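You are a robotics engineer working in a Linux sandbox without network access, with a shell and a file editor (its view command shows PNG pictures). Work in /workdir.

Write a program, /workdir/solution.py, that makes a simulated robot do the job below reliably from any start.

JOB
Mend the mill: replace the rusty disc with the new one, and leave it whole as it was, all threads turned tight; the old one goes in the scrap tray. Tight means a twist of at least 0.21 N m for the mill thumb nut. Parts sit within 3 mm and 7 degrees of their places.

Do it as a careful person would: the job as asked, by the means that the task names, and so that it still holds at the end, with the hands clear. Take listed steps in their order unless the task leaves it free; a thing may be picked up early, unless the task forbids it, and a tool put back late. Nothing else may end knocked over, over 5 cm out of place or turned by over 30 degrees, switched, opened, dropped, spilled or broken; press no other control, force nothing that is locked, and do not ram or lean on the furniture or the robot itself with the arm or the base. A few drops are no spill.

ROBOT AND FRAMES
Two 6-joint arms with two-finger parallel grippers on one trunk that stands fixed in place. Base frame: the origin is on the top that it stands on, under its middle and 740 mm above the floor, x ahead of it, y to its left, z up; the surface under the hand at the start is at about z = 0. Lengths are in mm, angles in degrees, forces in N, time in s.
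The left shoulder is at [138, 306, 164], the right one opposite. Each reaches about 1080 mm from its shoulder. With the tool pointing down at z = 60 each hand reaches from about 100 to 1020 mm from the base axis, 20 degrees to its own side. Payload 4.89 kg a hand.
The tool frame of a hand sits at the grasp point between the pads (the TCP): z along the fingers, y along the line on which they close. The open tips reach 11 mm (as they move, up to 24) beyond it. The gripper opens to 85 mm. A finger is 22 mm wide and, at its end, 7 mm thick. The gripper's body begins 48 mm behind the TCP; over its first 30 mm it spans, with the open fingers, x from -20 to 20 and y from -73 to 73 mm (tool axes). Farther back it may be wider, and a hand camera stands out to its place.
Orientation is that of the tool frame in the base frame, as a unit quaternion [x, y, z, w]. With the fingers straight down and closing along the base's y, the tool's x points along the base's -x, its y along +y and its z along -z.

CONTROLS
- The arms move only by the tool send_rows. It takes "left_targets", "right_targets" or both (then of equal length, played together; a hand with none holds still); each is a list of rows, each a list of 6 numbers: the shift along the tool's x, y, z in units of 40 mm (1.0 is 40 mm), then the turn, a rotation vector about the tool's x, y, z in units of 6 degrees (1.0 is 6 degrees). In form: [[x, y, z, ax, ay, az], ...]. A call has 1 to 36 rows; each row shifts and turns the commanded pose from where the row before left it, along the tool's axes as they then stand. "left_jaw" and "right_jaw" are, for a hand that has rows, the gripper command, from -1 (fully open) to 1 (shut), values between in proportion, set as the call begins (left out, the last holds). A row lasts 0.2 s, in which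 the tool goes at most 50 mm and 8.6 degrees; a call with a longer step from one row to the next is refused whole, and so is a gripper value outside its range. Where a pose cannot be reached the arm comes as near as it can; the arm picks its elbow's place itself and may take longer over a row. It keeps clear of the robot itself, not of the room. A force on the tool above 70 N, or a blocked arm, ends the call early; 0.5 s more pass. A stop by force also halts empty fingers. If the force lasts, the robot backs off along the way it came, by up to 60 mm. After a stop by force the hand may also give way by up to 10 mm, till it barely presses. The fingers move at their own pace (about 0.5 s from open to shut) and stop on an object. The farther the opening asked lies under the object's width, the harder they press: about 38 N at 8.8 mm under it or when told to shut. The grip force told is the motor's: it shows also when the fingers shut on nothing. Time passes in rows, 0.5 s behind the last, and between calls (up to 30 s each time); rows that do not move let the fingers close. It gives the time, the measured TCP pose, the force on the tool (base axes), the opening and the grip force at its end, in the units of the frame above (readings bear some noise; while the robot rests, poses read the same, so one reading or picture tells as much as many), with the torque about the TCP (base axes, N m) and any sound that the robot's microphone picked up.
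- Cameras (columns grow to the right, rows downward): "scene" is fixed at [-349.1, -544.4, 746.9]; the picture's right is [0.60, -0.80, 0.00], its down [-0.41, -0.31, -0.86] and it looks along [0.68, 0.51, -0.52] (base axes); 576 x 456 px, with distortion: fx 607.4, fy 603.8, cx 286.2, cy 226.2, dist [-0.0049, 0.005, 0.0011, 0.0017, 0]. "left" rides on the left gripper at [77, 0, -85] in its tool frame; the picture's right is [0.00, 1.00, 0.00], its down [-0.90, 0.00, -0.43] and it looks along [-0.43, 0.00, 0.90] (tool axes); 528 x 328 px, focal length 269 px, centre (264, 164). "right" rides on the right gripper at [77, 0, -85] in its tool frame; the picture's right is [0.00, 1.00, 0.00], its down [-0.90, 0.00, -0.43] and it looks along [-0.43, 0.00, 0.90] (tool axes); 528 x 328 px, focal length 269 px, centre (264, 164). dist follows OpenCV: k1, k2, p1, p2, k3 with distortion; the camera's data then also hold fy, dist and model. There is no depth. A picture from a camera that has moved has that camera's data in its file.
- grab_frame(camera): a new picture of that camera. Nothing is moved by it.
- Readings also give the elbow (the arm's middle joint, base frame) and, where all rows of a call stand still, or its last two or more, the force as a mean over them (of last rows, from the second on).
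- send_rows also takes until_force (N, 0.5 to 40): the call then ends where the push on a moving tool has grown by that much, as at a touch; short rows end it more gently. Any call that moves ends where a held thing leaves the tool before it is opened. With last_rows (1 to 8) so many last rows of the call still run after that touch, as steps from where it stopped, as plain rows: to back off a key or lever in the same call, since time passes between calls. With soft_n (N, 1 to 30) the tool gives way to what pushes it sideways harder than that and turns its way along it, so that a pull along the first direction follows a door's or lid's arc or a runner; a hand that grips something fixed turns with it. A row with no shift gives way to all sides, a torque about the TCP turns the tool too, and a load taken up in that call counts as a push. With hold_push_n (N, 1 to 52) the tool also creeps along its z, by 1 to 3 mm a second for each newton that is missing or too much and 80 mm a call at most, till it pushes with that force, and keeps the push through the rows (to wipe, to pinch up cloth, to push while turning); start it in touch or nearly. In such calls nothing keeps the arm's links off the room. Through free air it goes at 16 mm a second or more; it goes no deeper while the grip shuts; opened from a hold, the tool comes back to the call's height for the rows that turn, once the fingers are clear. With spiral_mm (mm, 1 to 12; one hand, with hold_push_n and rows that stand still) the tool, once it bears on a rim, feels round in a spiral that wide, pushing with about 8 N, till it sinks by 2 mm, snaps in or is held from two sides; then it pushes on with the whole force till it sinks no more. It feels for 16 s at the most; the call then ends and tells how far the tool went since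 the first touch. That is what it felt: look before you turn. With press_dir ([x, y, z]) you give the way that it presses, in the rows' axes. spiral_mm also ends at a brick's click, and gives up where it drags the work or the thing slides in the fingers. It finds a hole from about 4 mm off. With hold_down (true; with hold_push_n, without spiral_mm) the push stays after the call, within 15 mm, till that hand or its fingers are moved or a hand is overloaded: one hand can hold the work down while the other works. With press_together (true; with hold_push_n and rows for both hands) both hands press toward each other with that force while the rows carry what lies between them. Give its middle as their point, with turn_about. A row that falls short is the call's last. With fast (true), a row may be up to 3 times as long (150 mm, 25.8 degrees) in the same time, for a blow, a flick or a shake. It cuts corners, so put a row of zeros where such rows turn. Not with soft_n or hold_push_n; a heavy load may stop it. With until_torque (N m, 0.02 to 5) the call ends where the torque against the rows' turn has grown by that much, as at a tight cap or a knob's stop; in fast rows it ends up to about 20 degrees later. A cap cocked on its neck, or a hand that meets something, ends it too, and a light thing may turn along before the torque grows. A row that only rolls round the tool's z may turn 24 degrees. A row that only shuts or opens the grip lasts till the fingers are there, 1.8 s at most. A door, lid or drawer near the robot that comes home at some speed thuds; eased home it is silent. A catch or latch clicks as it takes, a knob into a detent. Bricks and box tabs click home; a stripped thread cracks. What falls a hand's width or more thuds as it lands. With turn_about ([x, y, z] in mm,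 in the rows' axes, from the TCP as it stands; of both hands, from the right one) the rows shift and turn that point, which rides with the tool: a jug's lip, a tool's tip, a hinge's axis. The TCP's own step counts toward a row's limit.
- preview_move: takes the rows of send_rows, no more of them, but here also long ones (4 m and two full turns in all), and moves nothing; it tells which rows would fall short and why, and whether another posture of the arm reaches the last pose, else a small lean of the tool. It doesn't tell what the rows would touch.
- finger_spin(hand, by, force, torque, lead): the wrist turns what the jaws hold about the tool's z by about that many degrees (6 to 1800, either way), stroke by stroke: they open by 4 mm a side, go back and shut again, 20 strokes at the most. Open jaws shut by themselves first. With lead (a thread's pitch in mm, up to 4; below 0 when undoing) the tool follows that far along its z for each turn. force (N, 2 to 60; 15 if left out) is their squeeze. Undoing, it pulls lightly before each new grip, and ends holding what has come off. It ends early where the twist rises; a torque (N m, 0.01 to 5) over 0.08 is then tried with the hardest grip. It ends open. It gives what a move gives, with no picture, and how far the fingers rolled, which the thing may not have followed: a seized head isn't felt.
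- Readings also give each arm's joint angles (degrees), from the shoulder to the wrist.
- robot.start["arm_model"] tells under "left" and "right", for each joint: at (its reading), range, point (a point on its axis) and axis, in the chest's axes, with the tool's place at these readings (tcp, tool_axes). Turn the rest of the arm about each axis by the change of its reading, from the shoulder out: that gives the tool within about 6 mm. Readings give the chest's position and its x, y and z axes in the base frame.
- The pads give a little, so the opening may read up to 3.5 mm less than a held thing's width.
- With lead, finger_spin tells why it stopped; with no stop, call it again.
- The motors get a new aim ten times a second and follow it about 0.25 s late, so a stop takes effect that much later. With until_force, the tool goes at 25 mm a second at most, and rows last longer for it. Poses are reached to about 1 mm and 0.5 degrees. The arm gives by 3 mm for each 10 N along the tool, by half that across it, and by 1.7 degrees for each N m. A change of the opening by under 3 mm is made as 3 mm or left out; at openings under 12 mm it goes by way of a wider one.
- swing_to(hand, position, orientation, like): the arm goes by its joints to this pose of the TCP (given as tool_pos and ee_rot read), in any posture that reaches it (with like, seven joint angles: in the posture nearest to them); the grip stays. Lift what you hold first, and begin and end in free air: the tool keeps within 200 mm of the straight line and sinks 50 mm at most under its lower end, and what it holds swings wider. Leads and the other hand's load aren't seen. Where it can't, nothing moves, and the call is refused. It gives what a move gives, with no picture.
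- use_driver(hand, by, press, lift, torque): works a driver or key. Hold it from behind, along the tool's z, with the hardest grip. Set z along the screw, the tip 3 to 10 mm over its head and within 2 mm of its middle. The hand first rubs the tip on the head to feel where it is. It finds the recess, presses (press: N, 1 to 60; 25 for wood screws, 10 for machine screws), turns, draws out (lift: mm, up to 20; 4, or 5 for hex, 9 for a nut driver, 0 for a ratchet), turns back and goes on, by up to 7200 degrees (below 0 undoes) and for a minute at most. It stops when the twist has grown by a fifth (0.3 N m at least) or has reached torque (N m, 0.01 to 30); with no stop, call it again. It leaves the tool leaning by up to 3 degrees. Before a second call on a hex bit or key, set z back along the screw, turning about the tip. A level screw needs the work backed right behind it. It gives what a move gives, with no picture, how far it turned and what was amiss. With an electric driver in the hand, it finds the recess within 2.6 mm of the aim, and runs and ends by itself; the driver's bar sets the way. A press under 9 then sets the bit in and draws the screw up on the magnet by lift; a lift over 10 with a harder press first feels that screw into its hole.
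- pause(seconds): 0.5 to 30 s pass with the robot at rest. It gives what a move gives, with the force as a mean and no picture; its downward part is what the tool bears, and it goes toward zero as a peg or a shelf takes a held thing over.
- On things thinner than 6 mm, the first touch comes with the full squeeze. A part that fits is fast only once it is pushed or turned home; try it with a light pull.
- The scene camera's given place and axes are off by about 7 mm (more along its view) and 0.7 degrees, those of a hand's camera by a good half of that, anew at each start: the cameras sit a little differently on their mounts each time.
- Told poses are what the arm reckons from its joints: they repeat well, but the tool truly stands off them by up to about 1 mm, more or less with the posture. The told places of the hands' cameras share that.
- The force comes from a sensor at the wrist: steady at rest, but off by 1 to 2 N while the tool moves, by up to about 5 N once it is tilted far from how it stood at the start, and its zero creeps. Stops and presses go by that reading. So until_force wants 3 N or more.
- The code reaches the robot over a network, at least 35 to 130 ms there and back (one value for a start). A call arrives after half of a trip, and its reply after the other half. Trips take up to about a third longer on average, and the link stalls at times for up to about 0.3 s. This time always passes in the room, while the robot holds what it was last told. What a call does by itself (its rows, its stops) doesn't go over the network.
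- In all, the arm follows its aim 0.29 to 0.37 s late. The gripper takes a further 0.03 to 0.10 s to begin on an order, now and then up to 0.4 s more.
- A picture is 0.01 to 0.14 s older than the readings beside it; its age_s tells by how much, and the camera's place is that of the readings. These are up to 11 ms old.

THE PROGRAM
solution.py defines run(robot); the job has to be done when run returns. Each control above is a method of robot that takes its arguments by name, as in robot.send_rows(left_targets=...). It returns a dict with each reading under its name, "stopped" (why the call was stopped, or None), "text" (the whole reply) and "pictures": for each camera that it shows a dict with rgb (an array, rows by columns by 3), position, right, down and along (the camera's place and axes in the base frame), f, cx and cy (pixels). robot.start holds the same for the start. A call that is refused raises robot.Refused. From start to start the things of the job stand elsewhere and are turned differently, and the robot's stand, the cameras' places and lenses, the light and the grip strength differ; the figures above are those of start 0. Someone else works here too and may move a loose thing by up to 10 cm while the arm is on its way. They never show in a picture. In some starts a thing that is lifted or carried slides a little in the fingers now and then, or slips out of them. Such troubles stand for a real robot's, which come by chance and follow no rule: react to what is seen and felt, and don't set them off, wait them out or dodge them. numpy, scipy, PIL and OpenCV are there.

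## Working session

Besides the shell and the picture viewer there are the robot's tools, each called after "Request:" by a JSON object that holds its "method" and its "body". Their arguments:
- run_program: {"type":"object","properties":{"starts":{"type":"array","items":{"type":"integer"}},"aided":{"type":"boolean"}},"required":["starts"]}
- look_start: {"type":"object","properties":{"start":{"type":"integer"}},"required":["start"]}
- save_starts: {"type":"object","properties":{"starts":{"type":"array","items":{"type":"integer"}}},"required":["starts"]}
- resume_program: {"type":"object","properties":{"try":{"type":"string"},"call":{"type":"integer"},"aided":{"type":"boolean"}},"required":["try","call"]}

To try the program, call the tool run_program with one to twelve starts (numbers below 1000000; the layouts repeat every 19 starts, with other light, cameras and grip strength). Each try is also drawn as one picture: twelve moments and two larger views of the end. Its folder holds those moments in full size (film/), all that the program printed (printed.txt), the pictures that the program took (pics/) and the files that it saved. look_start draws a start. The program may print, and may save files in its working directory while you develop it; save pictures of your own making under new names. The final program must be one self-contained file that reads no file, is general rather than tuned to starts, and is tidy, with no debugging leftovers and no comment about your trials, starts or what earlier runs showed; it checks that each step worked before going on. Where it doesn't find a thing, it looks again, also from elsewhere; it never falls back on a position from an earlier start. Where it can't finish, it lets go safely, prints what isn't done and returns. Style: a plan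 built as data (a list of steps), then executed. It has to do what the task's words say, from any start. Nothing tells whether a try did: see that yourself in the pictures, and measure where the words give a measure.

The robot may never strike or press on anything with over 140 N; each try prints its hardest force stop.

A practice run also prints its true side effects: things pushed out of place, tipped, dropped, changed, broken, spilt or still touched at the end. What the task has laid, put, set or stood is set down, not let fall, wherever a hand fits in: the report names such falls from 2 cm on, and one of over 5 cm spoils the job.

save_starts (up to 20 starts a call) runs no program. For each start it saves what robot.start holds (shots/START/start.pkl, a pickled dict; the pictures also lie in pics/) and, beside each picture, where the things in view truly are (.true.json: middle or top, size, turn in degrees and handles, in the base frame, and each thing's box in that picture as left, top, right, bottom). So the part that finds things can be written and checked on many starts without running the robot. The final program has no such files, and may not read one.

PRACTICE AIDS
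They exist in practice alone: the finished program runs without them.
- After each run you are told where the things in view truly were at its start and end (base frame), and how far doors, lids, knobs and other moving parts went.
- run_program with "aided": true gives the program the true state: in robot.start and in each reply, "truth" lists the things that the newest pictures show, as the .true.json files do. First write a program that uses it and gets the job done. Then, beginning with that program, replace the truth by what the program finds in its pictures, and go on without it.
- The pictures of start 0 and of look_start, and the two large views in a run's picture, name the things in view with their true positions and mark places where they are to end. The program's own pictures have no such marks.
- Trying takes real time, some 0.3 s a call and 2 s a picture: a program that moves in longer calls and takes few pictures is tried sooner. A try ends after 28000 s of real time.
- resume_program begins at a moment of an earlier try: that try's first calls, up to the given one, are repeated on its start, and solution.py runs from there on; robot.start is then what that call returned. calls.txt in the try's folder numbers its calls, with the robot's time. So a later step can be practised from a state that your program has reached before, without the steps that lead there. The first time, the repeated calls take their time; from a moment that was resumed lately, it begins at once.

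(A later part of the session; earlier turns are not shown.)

Request:
{"method": "run_program", "body": {"starts": [0,2,3,4,7,9,12,13,14,15], "aided": true}}

```text
start 0: the program ran to its end; ended at 47 s after 38 calls; force stops 0; side effects: none; picture: runs/015_start0/film.png
truly, at the start (base frame, mm): new disc middle [207.0, -25.0, 8.0], turned -167.0 degrees; feed auger middle [320.0, 90.0, 115.0], turned -90.0 degrees; corn hopper middle [320.0, 90.0, 89.0], turned -90.0 degrees; mill crank middle [320.0, 50.0, 170.0], turned -90.0 degrees; mill thumb nut middle [320.0, 90.0, 171.0], turned -90.0 degrees; scrap top [380.0, 390.0, 4.0], turned -90.0 degrees; corn mill leaflet middle [507.0, -264.0, 133.0], turned -102.0 degrees; scrap tray middle [380.0, 390.0, 13.0], turned -90.0 degrees
truly, at the end (base frame, mm): new disc middle [207.0, -25.0, 8.0], turned -167.0 degrees; corn hopper middle [320.0, 90.0, 89.0], turned -90.0 degrees; scrap top [380.0, 390.0, 4.0], turned -90.0 degrees; corn mill leaflet middle [507.0, -264.0, 133.0], turned -102.0 degrees
move [ 430 -430  450] | t 2.9 pos [ 428.9 -429.6  450.6] yaw -0.0 tilt 0.2 F [0.0, 0.0, 0.2] T [0.0, 0.0, 0.01] w 85.3 0.0 
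[-22.9, -17.6, 0.0, 89.2, 71.6, 89.8, -22.9] [-54.9, -363.9, 569.1]
move [330 250 430] | t 5.5 pos [329.8 250.2 429.8] yaw -0.0 tilt 0.0 F [0.2, -0.2, 0.7] T [0.02, 0.04, 0.0] w 85.3 0.0 
move [330   0 430] | t 8.6 pos [ 3.298e+02 -1.000e-01  4.301e+02] yaw -0.0 tilt 0.0 F [0.4, 0.1, 0.0] T [0.0, 0.06, -0.02] w 85.3 0.0 
move [ 330 -150  430] | t 11.2 pos [ 329.6 -150.5  430.3] yaw -0.0 tilt 0.1 F [0.2, -0.5, -0.3] T [0.08, 0.04, 0.0] w 85.3 0.1 
[52.4, 19.0, 0.0, 55.3, 74.3, 89.9, 52.4] {'stopped': None, 't': 12.1, "right joints allow a turn about the tool's z of": [190.0, -150.0], "left joints allow a turn about the tool's z of": [220.0, -120.0]}
move [320.  90. 300.] | t 14.2 pos [320.1  90.5 299.9] yaw -0.0 tilt 0.3 F [-0.5, -0.6, 0.2] T [0.08, -0.06, 0.01] w 85.3 0.1 
move [320.  90. 225.] | t 16.2 pos [320.3  90.4 225. ] yaw -0.0 tilt 0.0 F [0.2, -0.4, 0.9] T [0.06, 0.02, 0.01] w 85.3 0.0 
move [320.  90. 225.] | t 20.4 pos [320.3  90.4 224.9] yaw 89.9 tilt 0.2 F [0.0, -0.7, 0.6] T [0.11, 0.0, 0.0] w 85.3 0.1 
move [320. 150. 260.] | t 22.4 pos [320.2 150.6 259.2] yaw 89.8 tilt 0.2 F [0.6, -0.9, -0.1] T [0.14, 0.1, -0.01] w 85.3 0.0 
move [320.  90. 225.] | t 32.5 pos [320.2  89.8 225.6] yaw -170.2 tilt 0.1 F [-0.3, -0.4, 1.4] T [0.07, -0.04, -0.01] w 85.3 0.0 
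move [320.  90. 225.] | t 36.5 pos [320.3  89.7 225.4] yaw -90.3 tilt 0.2 F [0.0, -0.5, -0.1] T [0.07, 0.0, -0.01] w 85.3 0.2 
move [320.  95. 235.] | t 39.1 pos [320.3  95.  236. ] yaw -90.3 tilt 33.1 F [-0.8, 0.1, 1.3] T [0.08, -0.1, 0.08] w 85.3 0.0 
move [207. -25. 260.] | t 43.9 pos [206.4 -24.5 261. ] yaw 12.9 tilt 0.3 F [-0.1, -0.9, 0.3] T [0.11, 0.01, 0.0] w 85.3 0.1 
move [207. -25.  75.] | t 46.5 pos [206.6 -24.9  75.4] yaw 12.9 tilt 0.3 F [0.5, -0.7, 0.3] T [0.09, 0.07, 0.0] w 85.3 0.0 
[55.2, 8.4, 0.0, 124.5, 132.8, 90.2, 68.1] {'stopped': None, 't': 47.4, "right joints allow a turn about the tool's z of": [190.0, -150.0], "left joints allow a turn about the tool's z of": [240.0, -100.0]}

start 2: the program ran to its end; ended at 47 s after 38 calls; force stops 0; side effects: cm crank is still touched; picture: runs/015_start2/film.png
truly, at the start (base frame, mm): new disc middle [271.0, -240.0, 8.0], turned -38.0 degrees; mill runner middle [270.0, -110.0, 74.0], turned -90.0 degrees; feed auger middle [270.0, -110.0, 115.0], turned -90.0 degrees; corn hopper middle [270.0, -110.0, 89.0], turned -90.0 degrees; mill crank middle [270.0, -150.0, 170.0], turned -90.0 degrees; mill thumb nut middle [270.0, -110.0, 171.0], turned -90.0 degrees; corn mill leaflet middle [484.0, -380.0, 133.0], turned -91.0 degrees
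truly, at the end (base frame, mm): new disc middle [271.0, -240.0, 8.0], turned -38.0 degrees; feed auger middle [270.0, -110.0, 115.0], turned -90.0 degrees; corn hopper middle [270.0, -110.0, 89.0], turned -90.0 degrees; mill crank middle [270.0, -150.0, 170.0], turned -90.0 degrees; mill thumb nut middle [270.0, -110.0, 171.0], turned -90.0 degrees; scrap top [330.0, 190.0, 4.0], turned -90.0 degrees; corn mill leaflet middle [484.0, -380.0, 133.0], turned -91.0 degrees; scrap tray middle [330.0, 190.0, 13.0], turned -90.0 degrees
move [ 430 -430  450] | t 2.1 pos [ 429.2 -430.   449.8] yaw 0.0 tilt 0.2 F [-0.4, -0.2, -0.9] T [0.06, -0.08, 0.02] w 85.2 0.0 
[-22.8, -17.6, 0.0, 89.4, 71.9, 90.0, -22.8] [-56.1, -364.1, 568.8]
move [330 250 430] | t 4.4 pos [328.9 250.5 429.7] yaw 0.0 tilt 0.3 F [0.3, -0.7, -0.7] T [0.11, 0.04, -0.01] w 85.2 0.0 
move [330   0 430] | t 7.8 pos [ 3.291e+02 -3.000e-01  4.301e+02] yaw -0.0 tilt 0.0 F [-0.2, 0.6, -0.4] T [-0.09, -0.03, -0.01] w 85.2 0.1 
move [ 330 -150  430] | t 10.4 pos [ 329.4 -150.   430.1] yaw -0.0 tilt 0.1 F [0.2, -0.4, -0.5] T [0.05, 0.03, 0.0] w 85.2 0.0 
[52.4, 19.0, 0.0, 55.3, 74.4, 90.0, 52.4] {'stopped': None, 't': 11.3, "right joints allow a turn about the tool's z of": [190.0, -150.0], "left joints allow a turn about the tool's z of": [220.0, -120.0]}
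move [ 270. -110.  300.] | t 13.0 pos [ 269.4 -109.3  299.9] yaw 0.0 tilt 0.2 F [-0.3, -0.4, -0.1] T [0.06, -0.05, 0.01] w 85.2 0.0 
move [ 270. -110.  225.] | t 15.2 pos [ 270.  -110.   225.1] yaw -0.0 tilt 0.0 F [-0.4, -0.9, 0.3] T [0.12, -0.07, 0.02] w 85.2 0.0 
move [ 270. -110.  225.] | t 19.6 pos [ 269.7 -109.8  224.7] yaw 90.0 tilt 0.2 F [-0.3, -0.6, 0.3] T [0.08, -0.04, 0.0] w 85.2 0.0 
move [270. -50. 260.] | t 21.8 pos [269.9 -49.4 259.9] yaw 89.9 tilt 0.3 F [-0.4, -1.3, 0.1] T [0.19, -0.07, 0.0] w 85.2 0.1 
move [ 270. -110.  225.] | t 32.1 pos [ 270.1 -109.9  225.6] yaw -170.2 tilt 0.3 F [0.1, -0.3, -0.5] T [0.04, 0.0, 0.0] w 85.2 0.0 
move [ 270. -110.  225.] | t 36.3 pos [ 269.7 -109.7  225.7] yaw -90.0 tilt 0.3 F [-0.2, 0.1, 0.1] T [-0.02, -0.04, -0.01] w 85.2 0.0 
move [ 270. -105.  235.] | t 39.1 pos [ 269.7 -104.9  235.7] yaw -90.2 tilt 33.0 F [-0.2, 0.5, -1.3] T [-0.18, -0.07, -0.01] w 85.2 0.1 
move [ 271. -240.  260.] | t 42.9 pos [ 269.9 -239.3  260.7] yaw -38.2 tilt 0.2 F [-0.2, -0.8, -0.1] T [0.11, -0.03, 0.0] w 85.2 0.1 
move [ 271. -240.   75.] | t 45.7 pos [ 270.5 -240.2   76.1] yaw -38.3 tilt 0.2 F [-0.3, -1.7, 1.4] T [0.22, -0.05, -0.02] w 85.2 0.0 
[61.2, 34.6, 0.0, 85.3, 119.6, 90.2, 23.0] {'stopped': None, 't': 46.6, "right joints allow a turn about the tool's z of": [190.0, -150.0], "left joints allow a turn about the tool's z of": [190.0, -30.0]}

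start 3: the program ran to its end; ended at 45 s after 38 calls; force stops 0; side effects: none; picture: runs/015_start3/film.png
truly, at the start (base frame, mm): new disc middle [323.0, -214.0, 8.0], turned -131.0 degrees; feed auger middle [220.0, -60.0, 115.0], turned -90.0 degrees; corn hopper middle [220.0, -60.0, 89.0], turned -90.0 degrees; mill crank middle [220.0, -100.0, 170.0], turned -90.0 degrees; mill thumb nut middle [220.0, -60.0, 171.0], turned -90.0 degrees; corn mill leaflet middle [506.0, -371.0, 133.0], turned -85.0 degrees; scrap tray middle [280.0, 240.0, 13.0], turned -90.0 degrees
truly, at the end (base frame, mm): new disc middle [323.0, -214.0, 8.0], turned -131.0 degrees; feed auger middle [220.0, -60.0, 115.0], turned -90.0 degrees; corn hopper middle [220.0, -60.0, 89.0], turned -90.0 degrees; mill crank middle [220.0, -100.0, 170.0], turned -90.0 degrees; mill thumb nut middle [220.0, -60.0, 171.0], turned -90.0 degrees; corn mill leaflet middle [506.0, -371.0, 133.0], turned -85.0 degrees
move [ 430 -430  450] | t 1.6 pos [ 429.6 -430.4  450. ] yaw -0.0 tilt 0.3 F [-0.2, -0.3, -0.4] T [0.05, -0.01, -0.01] w 85.1 0.1 
[-23.0, -17.6, 0.0, 89.3, 71.9, 89.8, -23.0] [-56.2, -363.1, 569.0]
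move [330 250 430] | t 3.3 pos [329.2 249.3 429.8] yaw 0.0 tilt 0.3 F [0.7, -0.1, -0.1] T [0.05, 0.1, 0.0] w 85.1 0.1 
move [330   0 430] | t 6.4 pos [3.292e+02 1.000e-01 4.295e+02] yaw -0.0 tilt 0.1 F [0.3, 0.5, 0.3] T [-0.07, 0.03, 0.02] w 85.1 0.1 
move [ 330 -150  430] | t 9.0 pos [ 330.1 -150.4  429.8] yaw -0.0 tilt 0.1 F [-0.1, 0.4, 0.4] T [-0.04, 0.0, 0.0] w 85.1 0.1 
[52.4, 19.1, 0.0, 55.2, 74.3, 90.0, 52.5] {'stopped': None, 't': 9.8, "right joints allow a turn about the tool's z of": [190.0, -150.0], "left joints allow a turn about the tool's z of": [220.0, -120.0]}
move [220. -60. 300.] | t 11.5 pos [219.6 -59.9 299.7] yaw 0.0 tilt 0.2 F [0.2, 0.0, 0.3] T [0.01, 0.02, 0.01] w 85.1 0.1 
move [220. -60. 225.] | t 13.5 pos [220.3 -60.1 224.2] yaw -0.0 tilt 0.1 F [0.3, 0.4, 0.5] T [-0.04, 0.03, 0.02] w 85.1 0.1 
move [220. -60. 225.] | t 17.7 pos [220.2 -60.1 224.3] yaw 90.2 tilt 0.2 F [0.0, 0.0, 0.5] T [0.01, -0.02, 0.01] w 85.1 0.0 
move [220.   0. 260.] | t 19.6 pos [2.198e+02 2.000e-01 2.597e+02] yaw 90.2 tilt 0.3 F [0.0, -0.1, 0.0] T [0.01, -0.02, 0.01] w 85.1 0.0 
move [220. -60. 225.] | t 29.7 pos [220.  -60.7 225.4] yaw -170.2 tilt 0.4 F [0.1, 0.1, 0.0] T [-0.01, 0.02, 0.0] w 85.1 0.1 
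move [220. -60. 225.] | t 33.6 pos [219.8 -60.5 225.6] yaw -90.2 tilt 0.2 F [0.4, 0.3, 0.2] T [-0.04, 0.05, 0.0] w 85.1 0.1 
move [220. -55. 235.] | t 36.2 pos [219.9 -55.1 235.7] yaw -90.2 tilt 32.9 F [1.9, 2.3, -1.0] T [-0.32, 0.22, -0.16] w 85.1 0.1 
move [ 323. -214.  260.] | t 42.0 pos [ 322.4 -214.5  260.4] yaw 48.9 tilt 0.0 F [-0.3, 0.1, 0.2] T [0.0, -0.03, 0.01] w 85.1 0.0 
move [ 323. -214.   75.] | t 44.5 pos [ 322.5 -214.8   75.4] yaw 48.8 tilt 0.0 F [0.0, 0.4, 0.0] T [-0.05, 0.01, 0.03] w 85.1 0.1 
[56.3, 33.8, 0.0, 86.9, 120.7, 90.0, 105.1] {'stopped': None, 't': 45.4, "right joints allow a turn about the tool's z of": [190.0, -150.0], "left joints allow a turn about the tool's z of": [280.0, -70.0]}

start 4: the program ran to its end; ended at 49 s after 38 calls; force stops 0; side effects: none; picture: runs/015_start4/film.png
truly, at the start (base frame, mm): new disc middle [182.0, -216.0, 8.0], turned 33.0 degrees; mill runner middle [220.0, -60.0, 74.0], turned -90.0 degrees; feed auger middle [220.0, -60.0, 115.0], turned -90.0 degrees; corn hopper middle [220.0, -60.0, 89.0], turned -90.0 degrees; mill crank middle [220.0, -100.0, 170.0], turned -90.0 degrees; mill thumb nut middle [220.0, -60.0, 171.0], turned -90.0 degrees; scrap top [280.0, 240.0, 4.0], turned -90.0 degrees; corn mill leaflet middle [453.0, -319.0, 133.0], turned -109.0 degrees
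truly, at the end (base frame, mm): new disc middle [182.0, -216.0, 8.0], turned 33.0 degrees; mill runner middle [220.0, -60.0, 74.0], turned -90.0 degrees; feed auger middle [220.0, -60.0, 115.0], turned -90.0 degrees; corn hopper middle [220.0, -60.0, 89.0], turned -90.0 degrees; mill crank middle [220.0, -100.0, 170.0], turned -90.0 degrees; mill thumb nut middle [220.0, -60.0, 171.0], turned -90.0 degrees; scrap top [280.0, 240.0, 4.0], turned -90.0 degrees; corn mill leaflet middle [453.0, -319.0, 133.0], turned -109.0 degrees
move [ 430 -430  450] | t 1.8 pos [ 429.6 -430.4  450. ] yaw 0.1 tilt 0.3 F [0.7, 0.2, -0.2] T [-0.03, 0.1, 0.01] w 85.3 0.1 
[-23.0, -17.6, 0.0, 89.3, 71.8, 89.8, -23.1] [-54.9, -363.2, 568.8]
move [330 250 430] | t 4.1 pos [328.9 250.2 429.6] yaw 0.0 tilt 0.3 F [1.1, -0.1, 1.3] T [0.03, 0.17, -0.01] w 85.3 0.0 
move [330   0 430] | t 7.5 pos [ 3.287e+02 -1.000e-01  4.297e+02] yaw -0.0 tilt 0.2 F [0.2, 0.2, 0.4] T [-0.02, 0.06, -0.01] w 85.3 0.0 
move [ 330 -150  430] | t 10.3 pos [ 329.1 -149.9  429.4] yaw -0.0 tilt 0.1 F [0.6, 0.0, 0.8] T [0.0, 0.12, -0.01] w 85.3 0.1 
[52.4, 19.0, 0.0, 55.4, 74.4, 89.9, 52.4] {'stopped': None, 't': 11.3, "right joints allow a turn about the tool's z of": [190.0, -150.0], "left joints allow a turn about the tool's z of": [220.0, -120.0]}
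move [220. -60. 300.] | t 13.3 pos [219.  -60.2 300. ] yaw -0.0 tilt 0.1 F [0.6, -0.6, 0.6] T [0.1, 0.09, 0.0] w 85.3 0.1 
move [220. -60. 225.] | t 15.6 pos [219.9 -59.9 224.9] yaw 0.0 tilt 0.2 F [-0.2, -0.4, 0.5] T [0.07, -0.01, 0.0] w 85.3 0.1 
move [220. -60. 225.] | t 20.2 pos [219.9 -59.9 224.7] yaw 89.8 tilt 0.2 F [1.1, -0.3, 1.2] T [0.05, 0.17, 0.01] w 85.3 0.0 
move [220.   0. 260.] | t 22.5 pos [2.194e+02 2.000e-01 2.593e+02] yaw 89.7 tilt 0.2 F [0.0, -0.4, 0.4] T [0.07, 0.02, -0.02] w 85.3 0.0 
move [220. -60. 225.] | t 33.1 pos [219.4 -59.9 225.1] yaw -170.2 tilt 0.3 F [0.4, 0.1, 0.5] T [0.0, 0.08, -0.01] w 85.3 0.1 
move [220. -60. 225.] | t 37.5 pos [219.3 -59.7 224.7] yaw -90.1 tilt 0.2 F [0.2, -0.1, 0.7] T [0.01, 0.05, 0.0] w 85.3 0.1 
move [220. -55. 235.] | t 40.5 pos [219.5 -54.7 235.5] yaw -90.3 tilt 33.0 F [-0.2, -0.8, 1.1] T [0.18, -0.06, 0.01] w 85.3 0.1 
move [ 182. -216.  260.] | t 45.9 pos [ 185.8 -195.4  257.3] yaw 18.0 tilt 5.1 F [0.3, 0.3, -0.5] T [-0.03, 0.06, 0.0] w 85.3 0.1 
move [ 182. -216.   75.] | t 48.0 pos [ 186.6 -196.6  247.9] yaw 17.8 tilt 5.1 F [0.2, -0.2, 0.6] T [0.04, 0.05, 0.0] w 85.3 0.0 
[67.2, 16.1, 0.0, 87.2, 107.7, 92.7, 84.9] {'stopped': None, 't': 49.0, "right joints allow a turn about the tool's z of": [190.0, -150.0], "left joints allow a turn about the tool's z of": [30.0, 0.0], 'left hand out of reach, approached as far as the arm can': 'row 1 (row 1: the arm would meet the other arm; short by 28.0 mm and 0.0 degrees)'}

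start 7: the program ran to its end; ended at 49 s after 38 calls; force stops 0; side effects: none; picture: runs/015_start7/film.png
truly, at the start (base frame, mm): new disc middle [261.0, -34.0, 8.0], turned -80.0 degrees; mill runner middle [420.0, 40.0, 74.0], turned -90.0 degrees; feed auger middle [420.0, 40.0, 115.0], turned -90.0 degrees; corn hopper middle [420.0, 40.0, 89.0], turned -90.0 degrees; mill crank middle [420.0, 0.0, 170.0], turned -90.0 degrees; mill thumb nut middle [420.0, 40.0, 171.0], turned -90.0 degrees; scrap top [480.0, 340.0, 4.0], turned -90.0 degrees; scrap tray middle [480.0, 340.0, 13.0], turned -90.0 degrees; corn mill leaflet middle [680.0, -231.0, 133.0], turned -105.0 degrees
truly, at the end (base frame, mm): new disc middle [261.0, -34.0, 8.0], turned -80.0 degrees; mill runner middle [420.0, 40.0, 74.0], turned -90.0 degrees; feed auger middle [420.0, 40.0, 115.0], turned -90.0 degrees; corn hopper middle [420.0, 40.0, 89.0], turned -90.0 degrees; mill crank middle [420.0, 0.0, 170.0], turned -90.0 degrees; mill thumb nut middle [420.0, 40.0, 171.0], turned -90.0 degrees; scrap top [480.0, 340.0, 4.0], turned -90.0 degrees; scrap tray middle [480.0, 340.0, 13.0], turned -90.0 degrees; corn mill leaflet middle [680.0, -231.0, 133.0], turned -105.0 degrees
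move [ 430 -430  450] | t 2.3 pos [ 429.4 -430.1  450. ] yaw 0.0 tilt 0.4 F [-0.5, -0.1, 0.1] T [0.02, -0.05, -0.02] w 85.1 0.1 
[-23.0, -17.5, 0.0, 89.2, 71.6, 89.8, -23.0] [-54.9, -363.9, 569.0]
move [330 250 430] | t 4.7 pos [329.4 250.4 429.4] yaw -0.0 tilt 0.1 F [1.3, 0.3, 0.2] T [-0.05, 0.19, 0.0] w 85.1 0.0 
move [330   0 430] | t 8.0 pos [ 3.292e+02 -1.000e-01  4.291e+02] yaw -0.0 tilt 0.0 F [0.5, 0.1, 0.0] T [-0.02, 0.09, 0.0] w 85.1 0.0 
move [ 330 -150  430] | t 10.5 pos [ 329.4 -150.7  429.6] yaw -0.0 tilt 0.1 F [0.6, 0.3, 0.1] T [-0.05, 0.1, 0.01] w 85.1 0.0 
[52.4, 19.1, 0.0, 55.3, 74.4, 90.0, 52.4] {'stopped': None, 't': 11.4, "right joints allow a turn about the tool's z of": [190.0, -150.0], "left joints allow a turn about the tool's z of": [220.0, -120.0]}
move [420.  40. 300.] | t 13.6 pos [419.7  40.1 298.9] yaw -0.0 tilt 0.3 F [-0.2, -0.5, 0.4] T [0.07, -0.03, 0.01] w 85.1 0.1 
move [420.  40. 225.] | t 15.7 pos [420.2  39.3 224.1] yaw -0.0 tilt 0.0 F [0.4, -0.7, -0.1] T [0.08, 0.06, 0.03] w 85.1 0.1 
move [420.  40. 225.] | t 20.1 pos [420.3  39.3 224.3] yaw 89.8 tilt 0.0 F [0.1, -0.1, 0.4] T [0.01, 0.02, 0.03] w 85.1 0.0 
move [420. 100. 260.] | t 22.2 pos [420.1  99.5 259.5] yaw 89.8 tilt 0.2 F [0.4, 0.1, 0.1] T [-0.01, 0.04, 0.01] w 85.1 0.0 
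move [420.  40. 225.] | t 32.5 pos [420.3  39.3 224.8] yaw -170.2 tilt 0.0 F [0.4, 0.6, 0.1] T [-0.08, 0.07, 0.01] w 85.1 0.1 
move [420.  40. 225.] | t 36.6 pos [420.3  39.4 225.3] yaw -90.2 tilt 0.2 F [1.1, 0.0, 0.7] T [-0.01, 0.15, 0.01] w 85.1 0.0 
move [420.  45. 235.] | t 39.3 pos [420.   44.4 235.7] yaw -90.3 tilt 32.8 F [0.1, -1.3, 1.2] T [0.2, 0.0, -0.03] w 85.1 0.0 
move [261. -34. 260.] | t 44.9 pos [304.9 -13.2 253.2] yaw 145.8 tilt 12.9 F [0.2, -0.2, 0.0] T [0.02, 0.04, 0.01] w 85.1 0.0 
move [261. -34.  75.] | t 47.6 pos [267.3 -32.   72.4] yaw 145.8 tilt 12.9 F [-0.3, -0.1, -0.6] T [0.01, -0.01, 0.04] w 85.1 0.1 
[43.5, 12.1, 0.0, 120.2, 128.2, 77.8, -170.5] {'stopped': None, 't': 48.5, "right joints allow a turn about the tool's z of": [190.0, -150.0], "left joints allow a turn about the tool's z of": [0.0, -340.0], 'left hand out of reach, approached as far as the arm can': 'row 19 (row 19: joint 6 at its end (1 is at the shoulder); short by 6.0 mm and 7.0 degrees)'}

start 9: the program ran to its end; ended at 51 s after 38 calls; force stops 0; side effects: none; picture: runs/015_start9/film.png
truly, at the start (base frame, mm): new disc middle [190.0, -150.0, 8.0], turned -103.0 degrees; mill runner middle [420.0, 40.0, 74.0], turned -90.0 degrees; feed auger middle [420.0, 40.0, 115.0], turned -90.0 degrees; corn hopper middle [420.0, 40.0, 89.0], turned -90.0 degrees; mill crank middle [420.0, 0.0, 170.0], turned -90.0 degrees; mill thumb nut middle [420.0, 40.0, 171.0], turned -90.0 degrees; scrap top [480.0, 340.0, 4.0], turned -90.0 degrees; scrap tray middle [480.0, 340.0, 13.0], turned -90.0 degrees; corn mill leaflet middle [603.0, -275.0, 133.0], turned -85.0 degrees
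truly, at the end (base frame, mm): new disc middle [190.0, -150.0, 8.0], turned -103.0 degrees; corn hopper middle [420.0, 40.0, 89.0], turned -90.0 degrees; scrap top [480.0, 340.0, 4.0], turned -90.0 degrees; corn mill leaflet middle [603.0, -275.0, 133.0], turned -85.0 degrees
move [ 430 -430  450] | t 2.7 pos [ 429.9 -430.2  449.8] yaw -0.0 tilt 0.2 F [-0.1, -0.4, -0.2] T [0.04, -0.01, -0.02] w 85.1 0.0 
[-23.0, -17.5, 0.0, 89.2, 71.7, 89.8, -23.0] [-55.0, -364.0, 568.9]
move [330 250 430] | t 4.4 pos [328.9 250.1 429.6] yaw -0.0 tilt 0.2 F [0.5, 0.3, -0.1] T [-0.04, 0.08, -0.01] w 85.1 0.1 
move [330   0 430] | t 7.8 pos [ 3.301e+02 -2.000e-01  4.296e+02] yaw -0.0 tilt 0.1 F [-0.6, 0.1, -0.2] T [-0.03, -0.07, 0.01] w 85.1 0.0 
move [ 330 -150  430] | t 10.5 pos [ 330.1 -150.4  430. ] yaw -0.0 tilt 0.2 F [0.2, 0.5, 0.0] T [-0.11, 0.06, -0.01] w 85.1 0.0 
[52.4, 19.1, 0.0, 55.2, 74.3, 90.0, 52.4] {'stopped': None, 't': 11.4, "right joints allow a turn about the tool's z of": [190.0, -150.0], "left joints allow a turn about the tool's z of": [220.0, -120.0]}
move [420.  40. 300.] | t 13.8 pos [420.1  40.1 299.8] yaw -0.0 tilt 0.3 F [-0.3, 0.4, 0.2] T [-0.05, -0.04, 0.01] w 85.1 0.1 
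move [420.  40. 225.] | t 16.0 pos [419.8  40.4 224.3] yaw -0.0 tilt 0.0 F [0.1, -0.2, 0.4] T [0.02, 0.02, 0.0] w 85.1 0.0 
move [420.  40. 225.] | t 20.5 pos [420.6  39.9 224.6] yaw 90.2 tilt 0.0 F [-0.5, -0.3, -0.2] T [0.05, -0.06, 0.0] w 85.1 0.0 
move [420. 100. 260.] | t 22.7 pos [419.8  99.7 259.7] yaw 90.0 tilt 0.2 F [-0.1, 0.2, 0.1] T [-0.05, -0.03, 0.01] w 85.1 0.0 
move [420.  40. 225.] | t 33.1 pos [420.4  39.6 225.4] yaw -170.4 tilt 0.2 F [-0.3, -0.1, 0.2] T [0.0, -0.02, 0.01] w 85.1 0.1 
move [420.  40. 225.] | t 37.4 pos [420.4  39.6 225.3] yaw -90.1 tilt 0.1 F [-0.9, -0.2, 0.2] T [0.02, -0.11, 0.0] w 85.1 0.1 
move [420.  45. 235.] | t 40.2 pos [420.5  44.9 236. ] yaw -90.5 tilt 32.9 F [0.9, 0.3, -0.4] T [-0.11, 0.08, -0.09] w 85.1 0.1 
move [ 190. -150.  260.] | t 46.9 pos [ 189.2 -149.1  260. ] yaw 76.9 tilt 0.2 F [-0.3, 0.1, 0.0] T [-0.01, -0.04, 0.01] w 85.1 0.1 
move [ 190. -150.   75.] | t 49.4 pos [ 189.6 -149.7  153.9] yaw 76.8 tilt 0.2 F [-0.5, -0.6, 0.1] T [0.08, -0.06, 0.02] w 85.1 0.1 
[64.0, 16.2, 0.0, 100.4, 116.6, 90.1, 140.8] {'stopped': None, 't': 50.3, "right joints allow a turn about the tool's z of": [190.0, -150.0], "left joints allow a turn about the tool's z of": [0.0, -30.0], 'left hand out of reach, approached as far as the arm can': 'row 3 (row 3: the arm would meet the other arm; short by 5.0 mm and 0.0 degrees)'}

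start 12: the program ran to its end; ended at 50 s after 38 calls; force stops 0; side effects: none; picture: runs/015_start12/film.png
truly, at the start (base frame, mm): new disc middle [196.0, -306.0, 8.0], turned -128.0 degrees; mill runner middle [420.0, -60.0, 74.0], turned -90.0 degrees; feed auger middle [420.0, -60.0, 115.0], turned -90.0 degrees; corn hopper middle [420.0, -60.0, 89.0], turned -90.0 degrees; mill crank middle [420.0, -100.0, 170.0], turned -90.0 degrees; mill thumb nut middle [420.0, -60.0, 171.0], turned -90.0 degrees; scrap top [480.0, 240.0, 4.0], turned -90.0 degrees; corn mill leaflet middle [596.0, -395.0, 133.0], turned -104.0 degrees; scrap tray middle [480.0, 240.0, 13.0], turned -90.0 degrees
truly, at the end (base frame, mm): new disc middle [196.0, -306.0, 8.0], turned -128.0 degrees; mill runner middle [420.0, -60.0, 74.0], turned -90.0 degrees; feed auger middle [420.0, -60.0, 115.0], turned -90.0 degrees; corn hopper middle [420.0, -60.0, 89.0], turned -90.0 degrees; mill crank middle [420.0, -100.0, 170.0], turned -90.0 degrees; mill thumb nut middle [420.0, -60.0, 171.0], turned -90.0 degrees; corn mill leaflet middle [596.0, -395.0, 133.0], turned -104.0 degrees
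move [ 430 -430  450] | t 1.6 pos [ 429.8 -429.7  450. ] yaw -0.0 tilt 0.2 F [-0.3, -0.2, 0.4] T [0.04, -0.02, -0.02] w 85.0 0.1 
[-22.8, -17.5, 0.0, 89.3, 71.9, 89.9, -22.8] [-55.1, -364.0, 568.8]
move [330 250 430] | t 3.6 pos [330.  250.3 429.8] yaw 0.0 tilt 0.3 F [0.0, -0.3, 0.5] T [0.06, 0.0, -0.01] w 85.0 0.0 
move [330   0 430] | t 7.0 pos [ 3.300e+02 -4.000e-01  4.299e+02] yaw -0.0 tilt 0.2 F [-0.2, -0.5, 0.9] T [0.05, -0.02, 0.01] w 85.0 0.1 
move [ 330 -150  430] | t 9.9 pos [ 330.  -150.   430.1] yaw -0.0 tilt 0.1 F [0.3, 0.0, 0.2] T [-0.02, 0.06, -0.01] w 85.0 0.1 
[52.4, 19.1, 0.0, 55.2, 74.2, 90.0, 52.4] {'stopped': None, 't': 10.9, "right joints allow a turn about the tool's z of": [190.0, -150.0], "left joints allow a turn about the tool's z of": [220.0, -120.0]}
move [420. -60. 300.] | t 12.9 pos [419.9 -59.8 300.1] yaw -0.0 tilt 0.2 F [0.8, 0.3, 0.2] T [-0.04, 0.11, 0.0] w 85.0 0.0 
move [420. -60. 225.] | t 15.3 pos [420.3 -60.3 225.4] yaw -0.0 tilt 0.1 F [0.0, -0.7, 0.0] T [0.11, 0.0, 0.01] w 85.0 0.0 
move [420. -60. 225.] | t 20.0 pos [420.3 -60.4 225.3] yaw 90.0 tilt 0.2 F [0.5, 0.0, -0.4] T [0.01, 0.08, 0.0] w 85.0 0.0 
move [420.   0. 260.] | t 22.4 pos [4.199e+02 1.000e-01 2.597e+02] yaw 90.0 tilt 0.1 F [0.9, -0.6, 0.6] T [0.09, 0.11, -0.02] w 85.0 0.0 
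move [420. -60. 225.] | t 33.1 pos [419.8 -59.7 225.6] yaw -170.1 tilt 0.1 F [0.2, -0.5, 0.5] T [0.08, 0.03, 0.0] w 85.0 0.0 
move [420. -60. 225.] | t 37.5 pos [419.8 -59.8 226. ] yaw -89.8 tilt 0.1 F [0.7, 0.4, 0.3] T [-0.05, 0.09, -0.01] w 85.0 0.1 
move [420. -55. 235.] | t 40.6 pos [420.2 -54.7 236.3] yaw -90.1 tilt 32.9 F [0.0, 0.5, -1.7] T [-0.17, 0.05, -0.02] w 85.0 0.1 
move [ 196. -306.  260.] | t 46.6 pos [ 210.3 -289.2  260.2] yaw 42.8 tilt 2.7 F [0.1, 0.6, -0.4] T [-0.08, 0.02, 0.0] w 85.0 0.0 
move [ 196. -306.   75.] | t 48.9 pos [ 210.4 -289.   260.1] yaw 42.8 tilt 2.7 F [0.1, 0.6, -0.5] T [-0.08, 0.01, 0.0] w 85.0 0.0 
[68.0, 30.3, 0.0, 64.5, 96.8, 91.8, 110.8] {'stopped': None, 't': 49.9, "right joints allow a turn about the tool's z of": [190.0, -150.0], "left joints allow a turn about the tool's z of": [90.0, 0.0], 'left hand out of reach, approached as far as the arm can': 'row 1 (row 1: the arm would meet the other arm; short by 37.0 mm and 0.0 degrees)'}

start 13: the program ran to its end; ended at 49 s after 38 calls; force stops 0; side effects: none; picture: runs/015_start13/film.png
truly, at the start (base frame, mm): new disc middle [144.0, 217.0, 8.0], turned -33.0 degrees; mill runner middle [270.0, 140.0, 74.0], turned -90.0 degrees; feed auger middle [270.0, 140.0, 115.0], turned -90.0 degrees; corn hopper middle [270.0, 140.0, 89.0], turned -90.0 degrees; mill crank middle [270.0, 100.0, 170.0], turned -90.0 degrees; mill thumb nut middle [270.0, 140.0, 171.0], turned -90.0 degrees; scrap top [330.0, 440.0, 4.0], turned -90.0 degrees; corn mill leaflet middle [510.0, -122.0, 133.0], turned -84.0 degrees; scrap tray middle [330.0, 440.0, 13.0], turned -90.0 degrees
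truly, at the end (base frame, mm): new disc middle [144.0, 217.0, 8.0], turned -33.0 degrees; mill runner middle [270.0, 140.0, 74.0], turned -90.0 degrees; feed auger middle [270.0, 140.0, 115.0], turned -90.0 degrees; corn hopper middle [270.0, 140.0, 89.0], turned -90.0 degrees; mill crank middle [270.0, 100.0, 170.0], turned -90.0 degrees; mill thumb nut middle [270.0, 140.0, 171.0], turned -90.0 degrees; scrap top [330.0, 440.0, 4.0], turned -90.0 degrees; scrap tray middle [330.0, 440.0, 13.0], turned -90.0 degrees
move [ 430 -430  450] | t 3.3 pos [ 429.  -429.9  450.6] yaw -0.0 tilt 0.4 F [0.3, 0.5, -0.2] T [-0.08, 0.05, -0.02] w 85.3 0.1 
[-23.1, -17.6, 0.0, 89.3, 71.7, 89.7, -23.0] [-56.1, -363.1, 569.0]
move [330 250 430] | t 6.0 pos [329.7 249.5 429.7] yaw 0.1 tilt 0.3 F [0.2, 0.2, 0.2] T [-0.06, 0.02, 0.0] w 85.3 0.0 
move [330   0 430] | t 9.3 pos [329.8  -0.5 429.5] yaw -0.0 tilt 0.0 F [0.3, 0.1, 0.1] T [-0.04, 0.05, 0.0] w 85.3 0.0 
move [ 330 -150  430] | t 11.9 pos [ 330.2 -150.3  429.9] yaw -0.0 tilt 0.1 F [0.7, 0.3, -0.2] T [-0.07, 0.11, 0.0] w 85.3 0.1 
[52.4, 19.1, 0.0, 55.3, 74.4, 90.0, 52.4] {'stopped': None, 't': 12.8, "right joints allow a turn about the tool's z of": [190.0, -150.0], "left joints allow a turn about the tool's z of": [220.0, -120.0]}
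move [270. 140. 300.] | t 15.4 pos [269.6 140.3 299.8] yaw -0.0 tilt 0.3 F [0.2, -0.2, 0.2] T [0.02, 0.03, 0.0] w 85.3 0.1 
move [270. 140. 225.] | t 17.5 pos [269.7 140.2 224.7] yaw -0.0 tilt 0.0 F [0.1, -0.3, 0.2] T [0.03, 0.02, 0.02] w 85.3 0.0 
move [270. 140. 225.] | t 22.1 pos [270.3 139.6 225.3] yaw 90.2 tilt 0.2 F [0.3, -0.1, 0.0] T [-0.01, 0.06, -0.01] w 85.3 0.1 
move [270. 200. 260.] | t 24.2 pos [269.7 199.7 259.8] yaw 90.1 tilt 0.2 F [0.2, -0.2, 0.1] T [0.03, 0.01, 0.0] w 85.3 0.0 
move [270. 140. 225.] | t 34.4 pos [270.  139.4 225.5] yaw -170.1 tilt 0.2 F [0.4, 0.4, -0.3] T [-0.07, 0.07, 0.0] w 85.3 0.1 
move [270. 140. 225.] | t 38.5 pos [269.9 139.8 225.9] yaw -90.2 tilt 0.2 F [0.2, -0.6, 0.3] T [0.08, 0.04, -0.02] w 85.3 0.1 
move [270. 145. 235.] | t 41.2 pos [269.5 144.9 235.4] yaw -90.2 tilt 33.0 F [-0.9, 0.0, -0.2] T [0.02, -0.13, -0.01] w 85.3 0.1 
move [144. 217. 260.] | t 44.9 pos [143.7 217.1 260.5] yaw -33.1 tilt 0.4 F [0.5, -0.2, 0.0] T [0.03, 0.07, 0.01] w 85.3 0.0 
move [144. 217.  75.] | t 47.6 pos [143.5 217.1 101.6] yaw -33.2 tilt 0.3 F [0.6, -0.2, 0.8] T [0.0, 0.07, 0.04] w 85.3 0.1 
[30.3, -44.7, 0.0, 153.0, 108.5, 90.2, -3.0] {'stopped': None, 't': 48.5, "right joints allow a turn about the tool's z of": [190.0, -150.0], "left joints allow a turn about the tool's z of": [170.0, -170.0], 'left hand out of reach, approached as far as the arm can': "row 5 (row 5: the arm would meet the robot's body; short by 26.0 mm and 0.0 degrees)"}

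start 14: the program ran to its end; ended at 49 s after 38 calls; force stops 0; side effects: none; picture: runs/015_start14/film.png
truly, at the start (base frame, mm): new disc middle [139.0, -78.0, 8.0], turned -32.0 degrees; mill runner middle [320.0, 140.0, 74.0], turned -90.0 degrees; feed auger middle [320.0, 140.0, 115.0], turned -90.0 degrees; corn hopper middle [320.0, 140.0, 89.0], turned -90.0 degrees; mill crank middle [320.0, 100.0, 170.0], turned -90.0 degrees; mill thumb nut middle [320.0, 140.0, 171.0], turned -90.0 degrees; scrap top [380.0, 440.0, 4.0], turned -90.0 degrees; scrap tray middle [380.0, 440.0, 13.0], turned -90.0 degrees; corn mill leaflet middle [468.0, -224.0, 133.0], turned -103.0 degrees
truly, at the end (base frame, mm): new disc middle [139.0, -78.0, 8.0], turned -32.0 degrees; mill runner middle [320.0, 140.0, 74.0], turned -90.0 degrees; feed auger middle [320.0, 140.0, 115.0], turned -90.0 degrees; corn hopper middle [320.0, 140.0, 89.0], turned -90.0 degrees; mill crank middle [320.0, 100.0, 170.0], turned -90.0 degrees; mill thumb nut middle [320.0, 140.0, 171.0], turned -90.0 degrees; scrap top [380.0, 440.0, 4.0], turned -90.0 degrees; corn mill leaflet middle [468.0, -224.0, 133.0], turned -103.0 degrees
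move [ 430 -430  450] | t 3.1 pos [ 430.  -429.7  450.7] yaw -0.1 tilt 0.2 F [0.0, 0.2, 0.0] T [-0.05, 0.02, 0.0] w 85.2 0.0 
[-22.8, -17.4, 0.0, 89.0, 71.6, 89.8, -22.8] [-53.9, -363.9, 570.1]
move [330 250 430] | t 5.3 pos [329.3 249.7 429.8] yaw -0.0 tilt 0.3 F [-0.1, -0.4, 0.4] T [0.04, 0.01, -0.02] w 85.2 0.0 
move [330   0 430] | t 8.5 pos [ 3.296e+02 -1.000e-01  4.296e+02] yaw -0.0 tilt 0.2 F [0.2, 0.1, 0.3] T [-0.03, 0.05, 0.01] w 85.2 0.0 
move [ 330 -150  430] | t 11.1 pos [ 329.7 -149.5  429.5] yaw -0.0 tilt 0.3 F [0.1, -0.5, 0.2] T [0.04, 0.05, -0.02] w 85.2 0.0 
[52.4, 19.0, 0.0, 55.4, 74.4, 90.0, 52.4] {'stopped': None, 't': 12.0, "right joints allow a turn about the tool's z of": [190.0, -150.0], "left joints allow a turn about the tool's z of": [220.0, -120.0]}
move [320. 140. 300.] | t 14.4 pos [320.7 140.5 299.9] yaw -0.0 tilt 0.2 F [-0.1, -0.5, 0.3] T [0.08, -0.02, -0.01] w 85.2 0.0 
move [320. 140. 225.] | t 16.6 pos [320.2 139.4 225.4] yaw -0.0 tilt 0.1 F [0.4, -0.5, 0.5] T [0.08, 0.06, 0.01] w 85.2 0.1 
move [320. 140. 225.] | t 21.0 pos [320.3 139.5 225.2] yaw 89.8 tilt 0.1 F [0.0, -0.1, 0.5] T [0.01, 0.02, 0.04] w 85.2 0.1 
move [320. 200. 260.] | t 23.2 pos [320.6 200.  260.6] yaw 89.9 tilt 0.2 F [0.0, -0.4, 0.5] T [0.07, -0.02, -0.01] w 85.2 0.1 
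move [320. 140. 225.] | t 33.8 pos [320.3 140.1 226.2] yaw -170.1 tilt 0.2 F [0.1, -0.1, -0.1] T [0.03, 0.02, 0.01] w 85.2 0.0 
move [320. 140. 225.] | t 37.9 pos [320.3 140.2 226. ] yaw -90.2 tilt 0.3 F [0.1, 0.0, 0.4] T [-0.02, 0.05, 0.01] w 85.2 0.1 
move [320. 145. 235.] | t 40.7 pos [320.1 144.9 236.2] yaw -90.3 tilt 32.8 F [2.2, 1.9, 0.6] T [-0.23, 0.29, -0.14] w 85.2 0.1 
move [139. -78. 260.] | t 44.7 pos [138.3 -77.5 260.5] yaw -32.2 tilt 0.2 F [0.0, 0.1, 0.3] T [0.0, 0.03, 0.02] w 85.2 0.1 
move [139. -78.  75.] | t 47.5 pos [138.8 -77.3  75.8] yaw -32.2 tilt 0.1 F [-0.2, -0.1, 0.6] T [0.0, -0.01, 0.0] w 85.2 0.0 
[65.6, 12.6, 0.0, 119.2, 131.9, 90.0, 33.4] {'stopped': None, 't': 48.5, "right joints allow a turn about the tool's z of": [190.0, -150.0], "left joints allow a turn about the tool's z of": [200.0, -140.0]}

start 15: the program ran to its end; ended at 46 s after 38 calls; force stops 0; side effects: none; picture: runs/015_start15/film.png
truly, at the start (base frame, mm): new disc middle [230.0, -221.0, 8.0], turned -101.0 degrees; feed auger middle [220.0, -60.0, 115.0], turned -90.0 degrees; corn hopper middle [220.0, -60.0, 89.0], turned -90.0 degrees; mill crank middle [220.0, -100.0, 170.0], turned -90.0 degrees; mill thumb nut middle [220.0, -60.0, 171.0], turned -90.0 degrees; scrap top [280.0, 240.0, 4.0], turned -90.0 degrees; corn mill leaflet middle [407.0, -336.0, 133.0], turned -88.0 degrees; scrap tray middle [280.0, 240.0, 13.0], turned -90.0 degrees
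truly, at the end (base frame, mm): new disc middle [230.0, -221.0, 8.0], turned -101.0 degrees; feed auger middle [220.0, -60.0, 115.0], turned -90.0 degrees; corn hopper middle [220.0, -60.0, 89.0], turned -90.0 degrees; mill crank middle [220.0, -100.0, 170.0], turned -90.0 degrees; mill thumb nut middle [220.0, -60.0, 171.0], turned -90.0 degrees; corn mill leaflet middle [407.0, -336.0, 133.0], turned -88.0 degrees
move [ 430 -430  450] | t 1.4 pos [ 429.4 -430.   450. ] yaw -0.0 tilt 0.3 F [0.1, 0.0, -0.3] T [0.02, 0.01, -0.02] w 85.2 0.1 
[-22.9, -17.6, 0.0, 89.3, 71.8, 89.8, -22.9] [-54.9, -364.1, 569.2]
move [330 250 430] | t 3.2 pos [329.7 249.6 429.9] yaw 0.1 tilt 0.3 F [-0.1, -0.2, -0.3] T [0.04, -0.04, -0.02] w 85.2 0.0 
move [330   0 430] | t 6.2 pos [329.   -0.7 430.2] yaw 0.1 tilt 0.3 F [0.2, 0.5, -0.1] T [-0.05, 0.0, -0.02] w 85.2 0.0 
move [ 330 -150  430] | t 8.7 pos [ 329.  -150.7  430.1] yaw 0.1 tilt 0.1 F [0.3, 0.2, 0.2] T [-0.01, 0.03, -0.02] w 85.2 0.1 
[52.5, 19.2, 0.0, 55.1, 74.1, 90.0, 52.5] {'stopped': None, 't': 9.5, "right joints allow a turn about the tool's z of": [190.0, -150.0], "left joints allow a turn about the tool's z of": [220.0, -120.0]}
move [220. -60. 300.] | t 11.2 pos [219.7 -60.2 299.6] yaw 0.1 tilt 0.0 F [0.6, -0.4, -0.1] T [0.08, 0.08, 0.01] w 85.2 0.0 
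move [220. -60. 225.] | t 13.1 pos [219.4 -59.3 224.2] yaw 0.1 tilt 0.2 F [0.0, 0.2, 0.7] T [-0.02, 0.0, -0.01] w 85.2 0.1 
move [220. -60. 225.] | t 17.2 pos [219.6 -59.4 224.5] yaw 89.8 tilt 0.2 F [-0.8, 0.0, 0.8] T [0.0, -0.13, 0.01] w 85.2 0.1 
move [220.   0. 260.] | t 19.1 pos [220.3   0.4 259.3] yaw 89.8 tilt 0.3 F [0.2, -0.1, 0.3] T [0.02, 0.01, -0.01] w 85.2 0.0 
move [220. -60. 225.] | t 29.3 pos [219.3 -59.8 225.7] yaw -170.2 tilt 0.1 F [0.0, 0.2, -0.1] T [-0.01, -0.02, -0.03] w 85.2 0.0 
move [220. -60. 225.] | t 33.2 pos [219.  -59.9 225.3] yaw -90.2 tilt 0.1 F [-0.1, -0.3, 0.4] T [0.06, -0.03, 0.0] w 85.2 0.1 
move [220. -55. 235.] | t 35.7 pos [219.7 -54.5 236.2] yaw -90.3 tilt 33.1 F [0.0, -0.9, -0.8] T [0.05, -0.02, 0.01] w 85.2 0.1 
move [ 230. -221.  260.] | t 42.2 pos [ 228.6 -220.9  260.4] yaw 78.8 tilt 0.1 F [0.0, 0.4, -0.3] T [-0.04, -0.01, 0.0] w 85.2 0.1 
move [ 230. -221.   75.] | t 44.8 pos [ 228.7 -220.5   75.1] yaw 78.7 tilt 0.1 F [-0.3, -0.3, 0.1] T [0.05, -0.06, 0.02] w 85.2 0.0 
[63.5, 30.9, 0.0, 91.7, 122.6, 89.9, 142.2] {'stopped': None, 't': 45.6, "right joints allow a turn about the tool's z of": [190.0, -150.0], "left joints allow a turn about the tool's z of": [0.0, 0.0]}
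```

```bash
cd /workdir; ls runs | tail -10; grep -l "out of reach" runs/0{1[5-9],2*}*/printed.txt
```

```text
015_start0
015_start12
015_start13
015_start14
015_start15
015_start2
015_start3
015_start4
015_start7
015_start9
runs/015_start12/printed.txt
runs/015_start13/printed.txt
runs/015_start4/printed.txt
runs/015_start7/printed.txt
runs/015_start9/printed.txtgrep: runs/02**/printed.txt: No such file or directory
```

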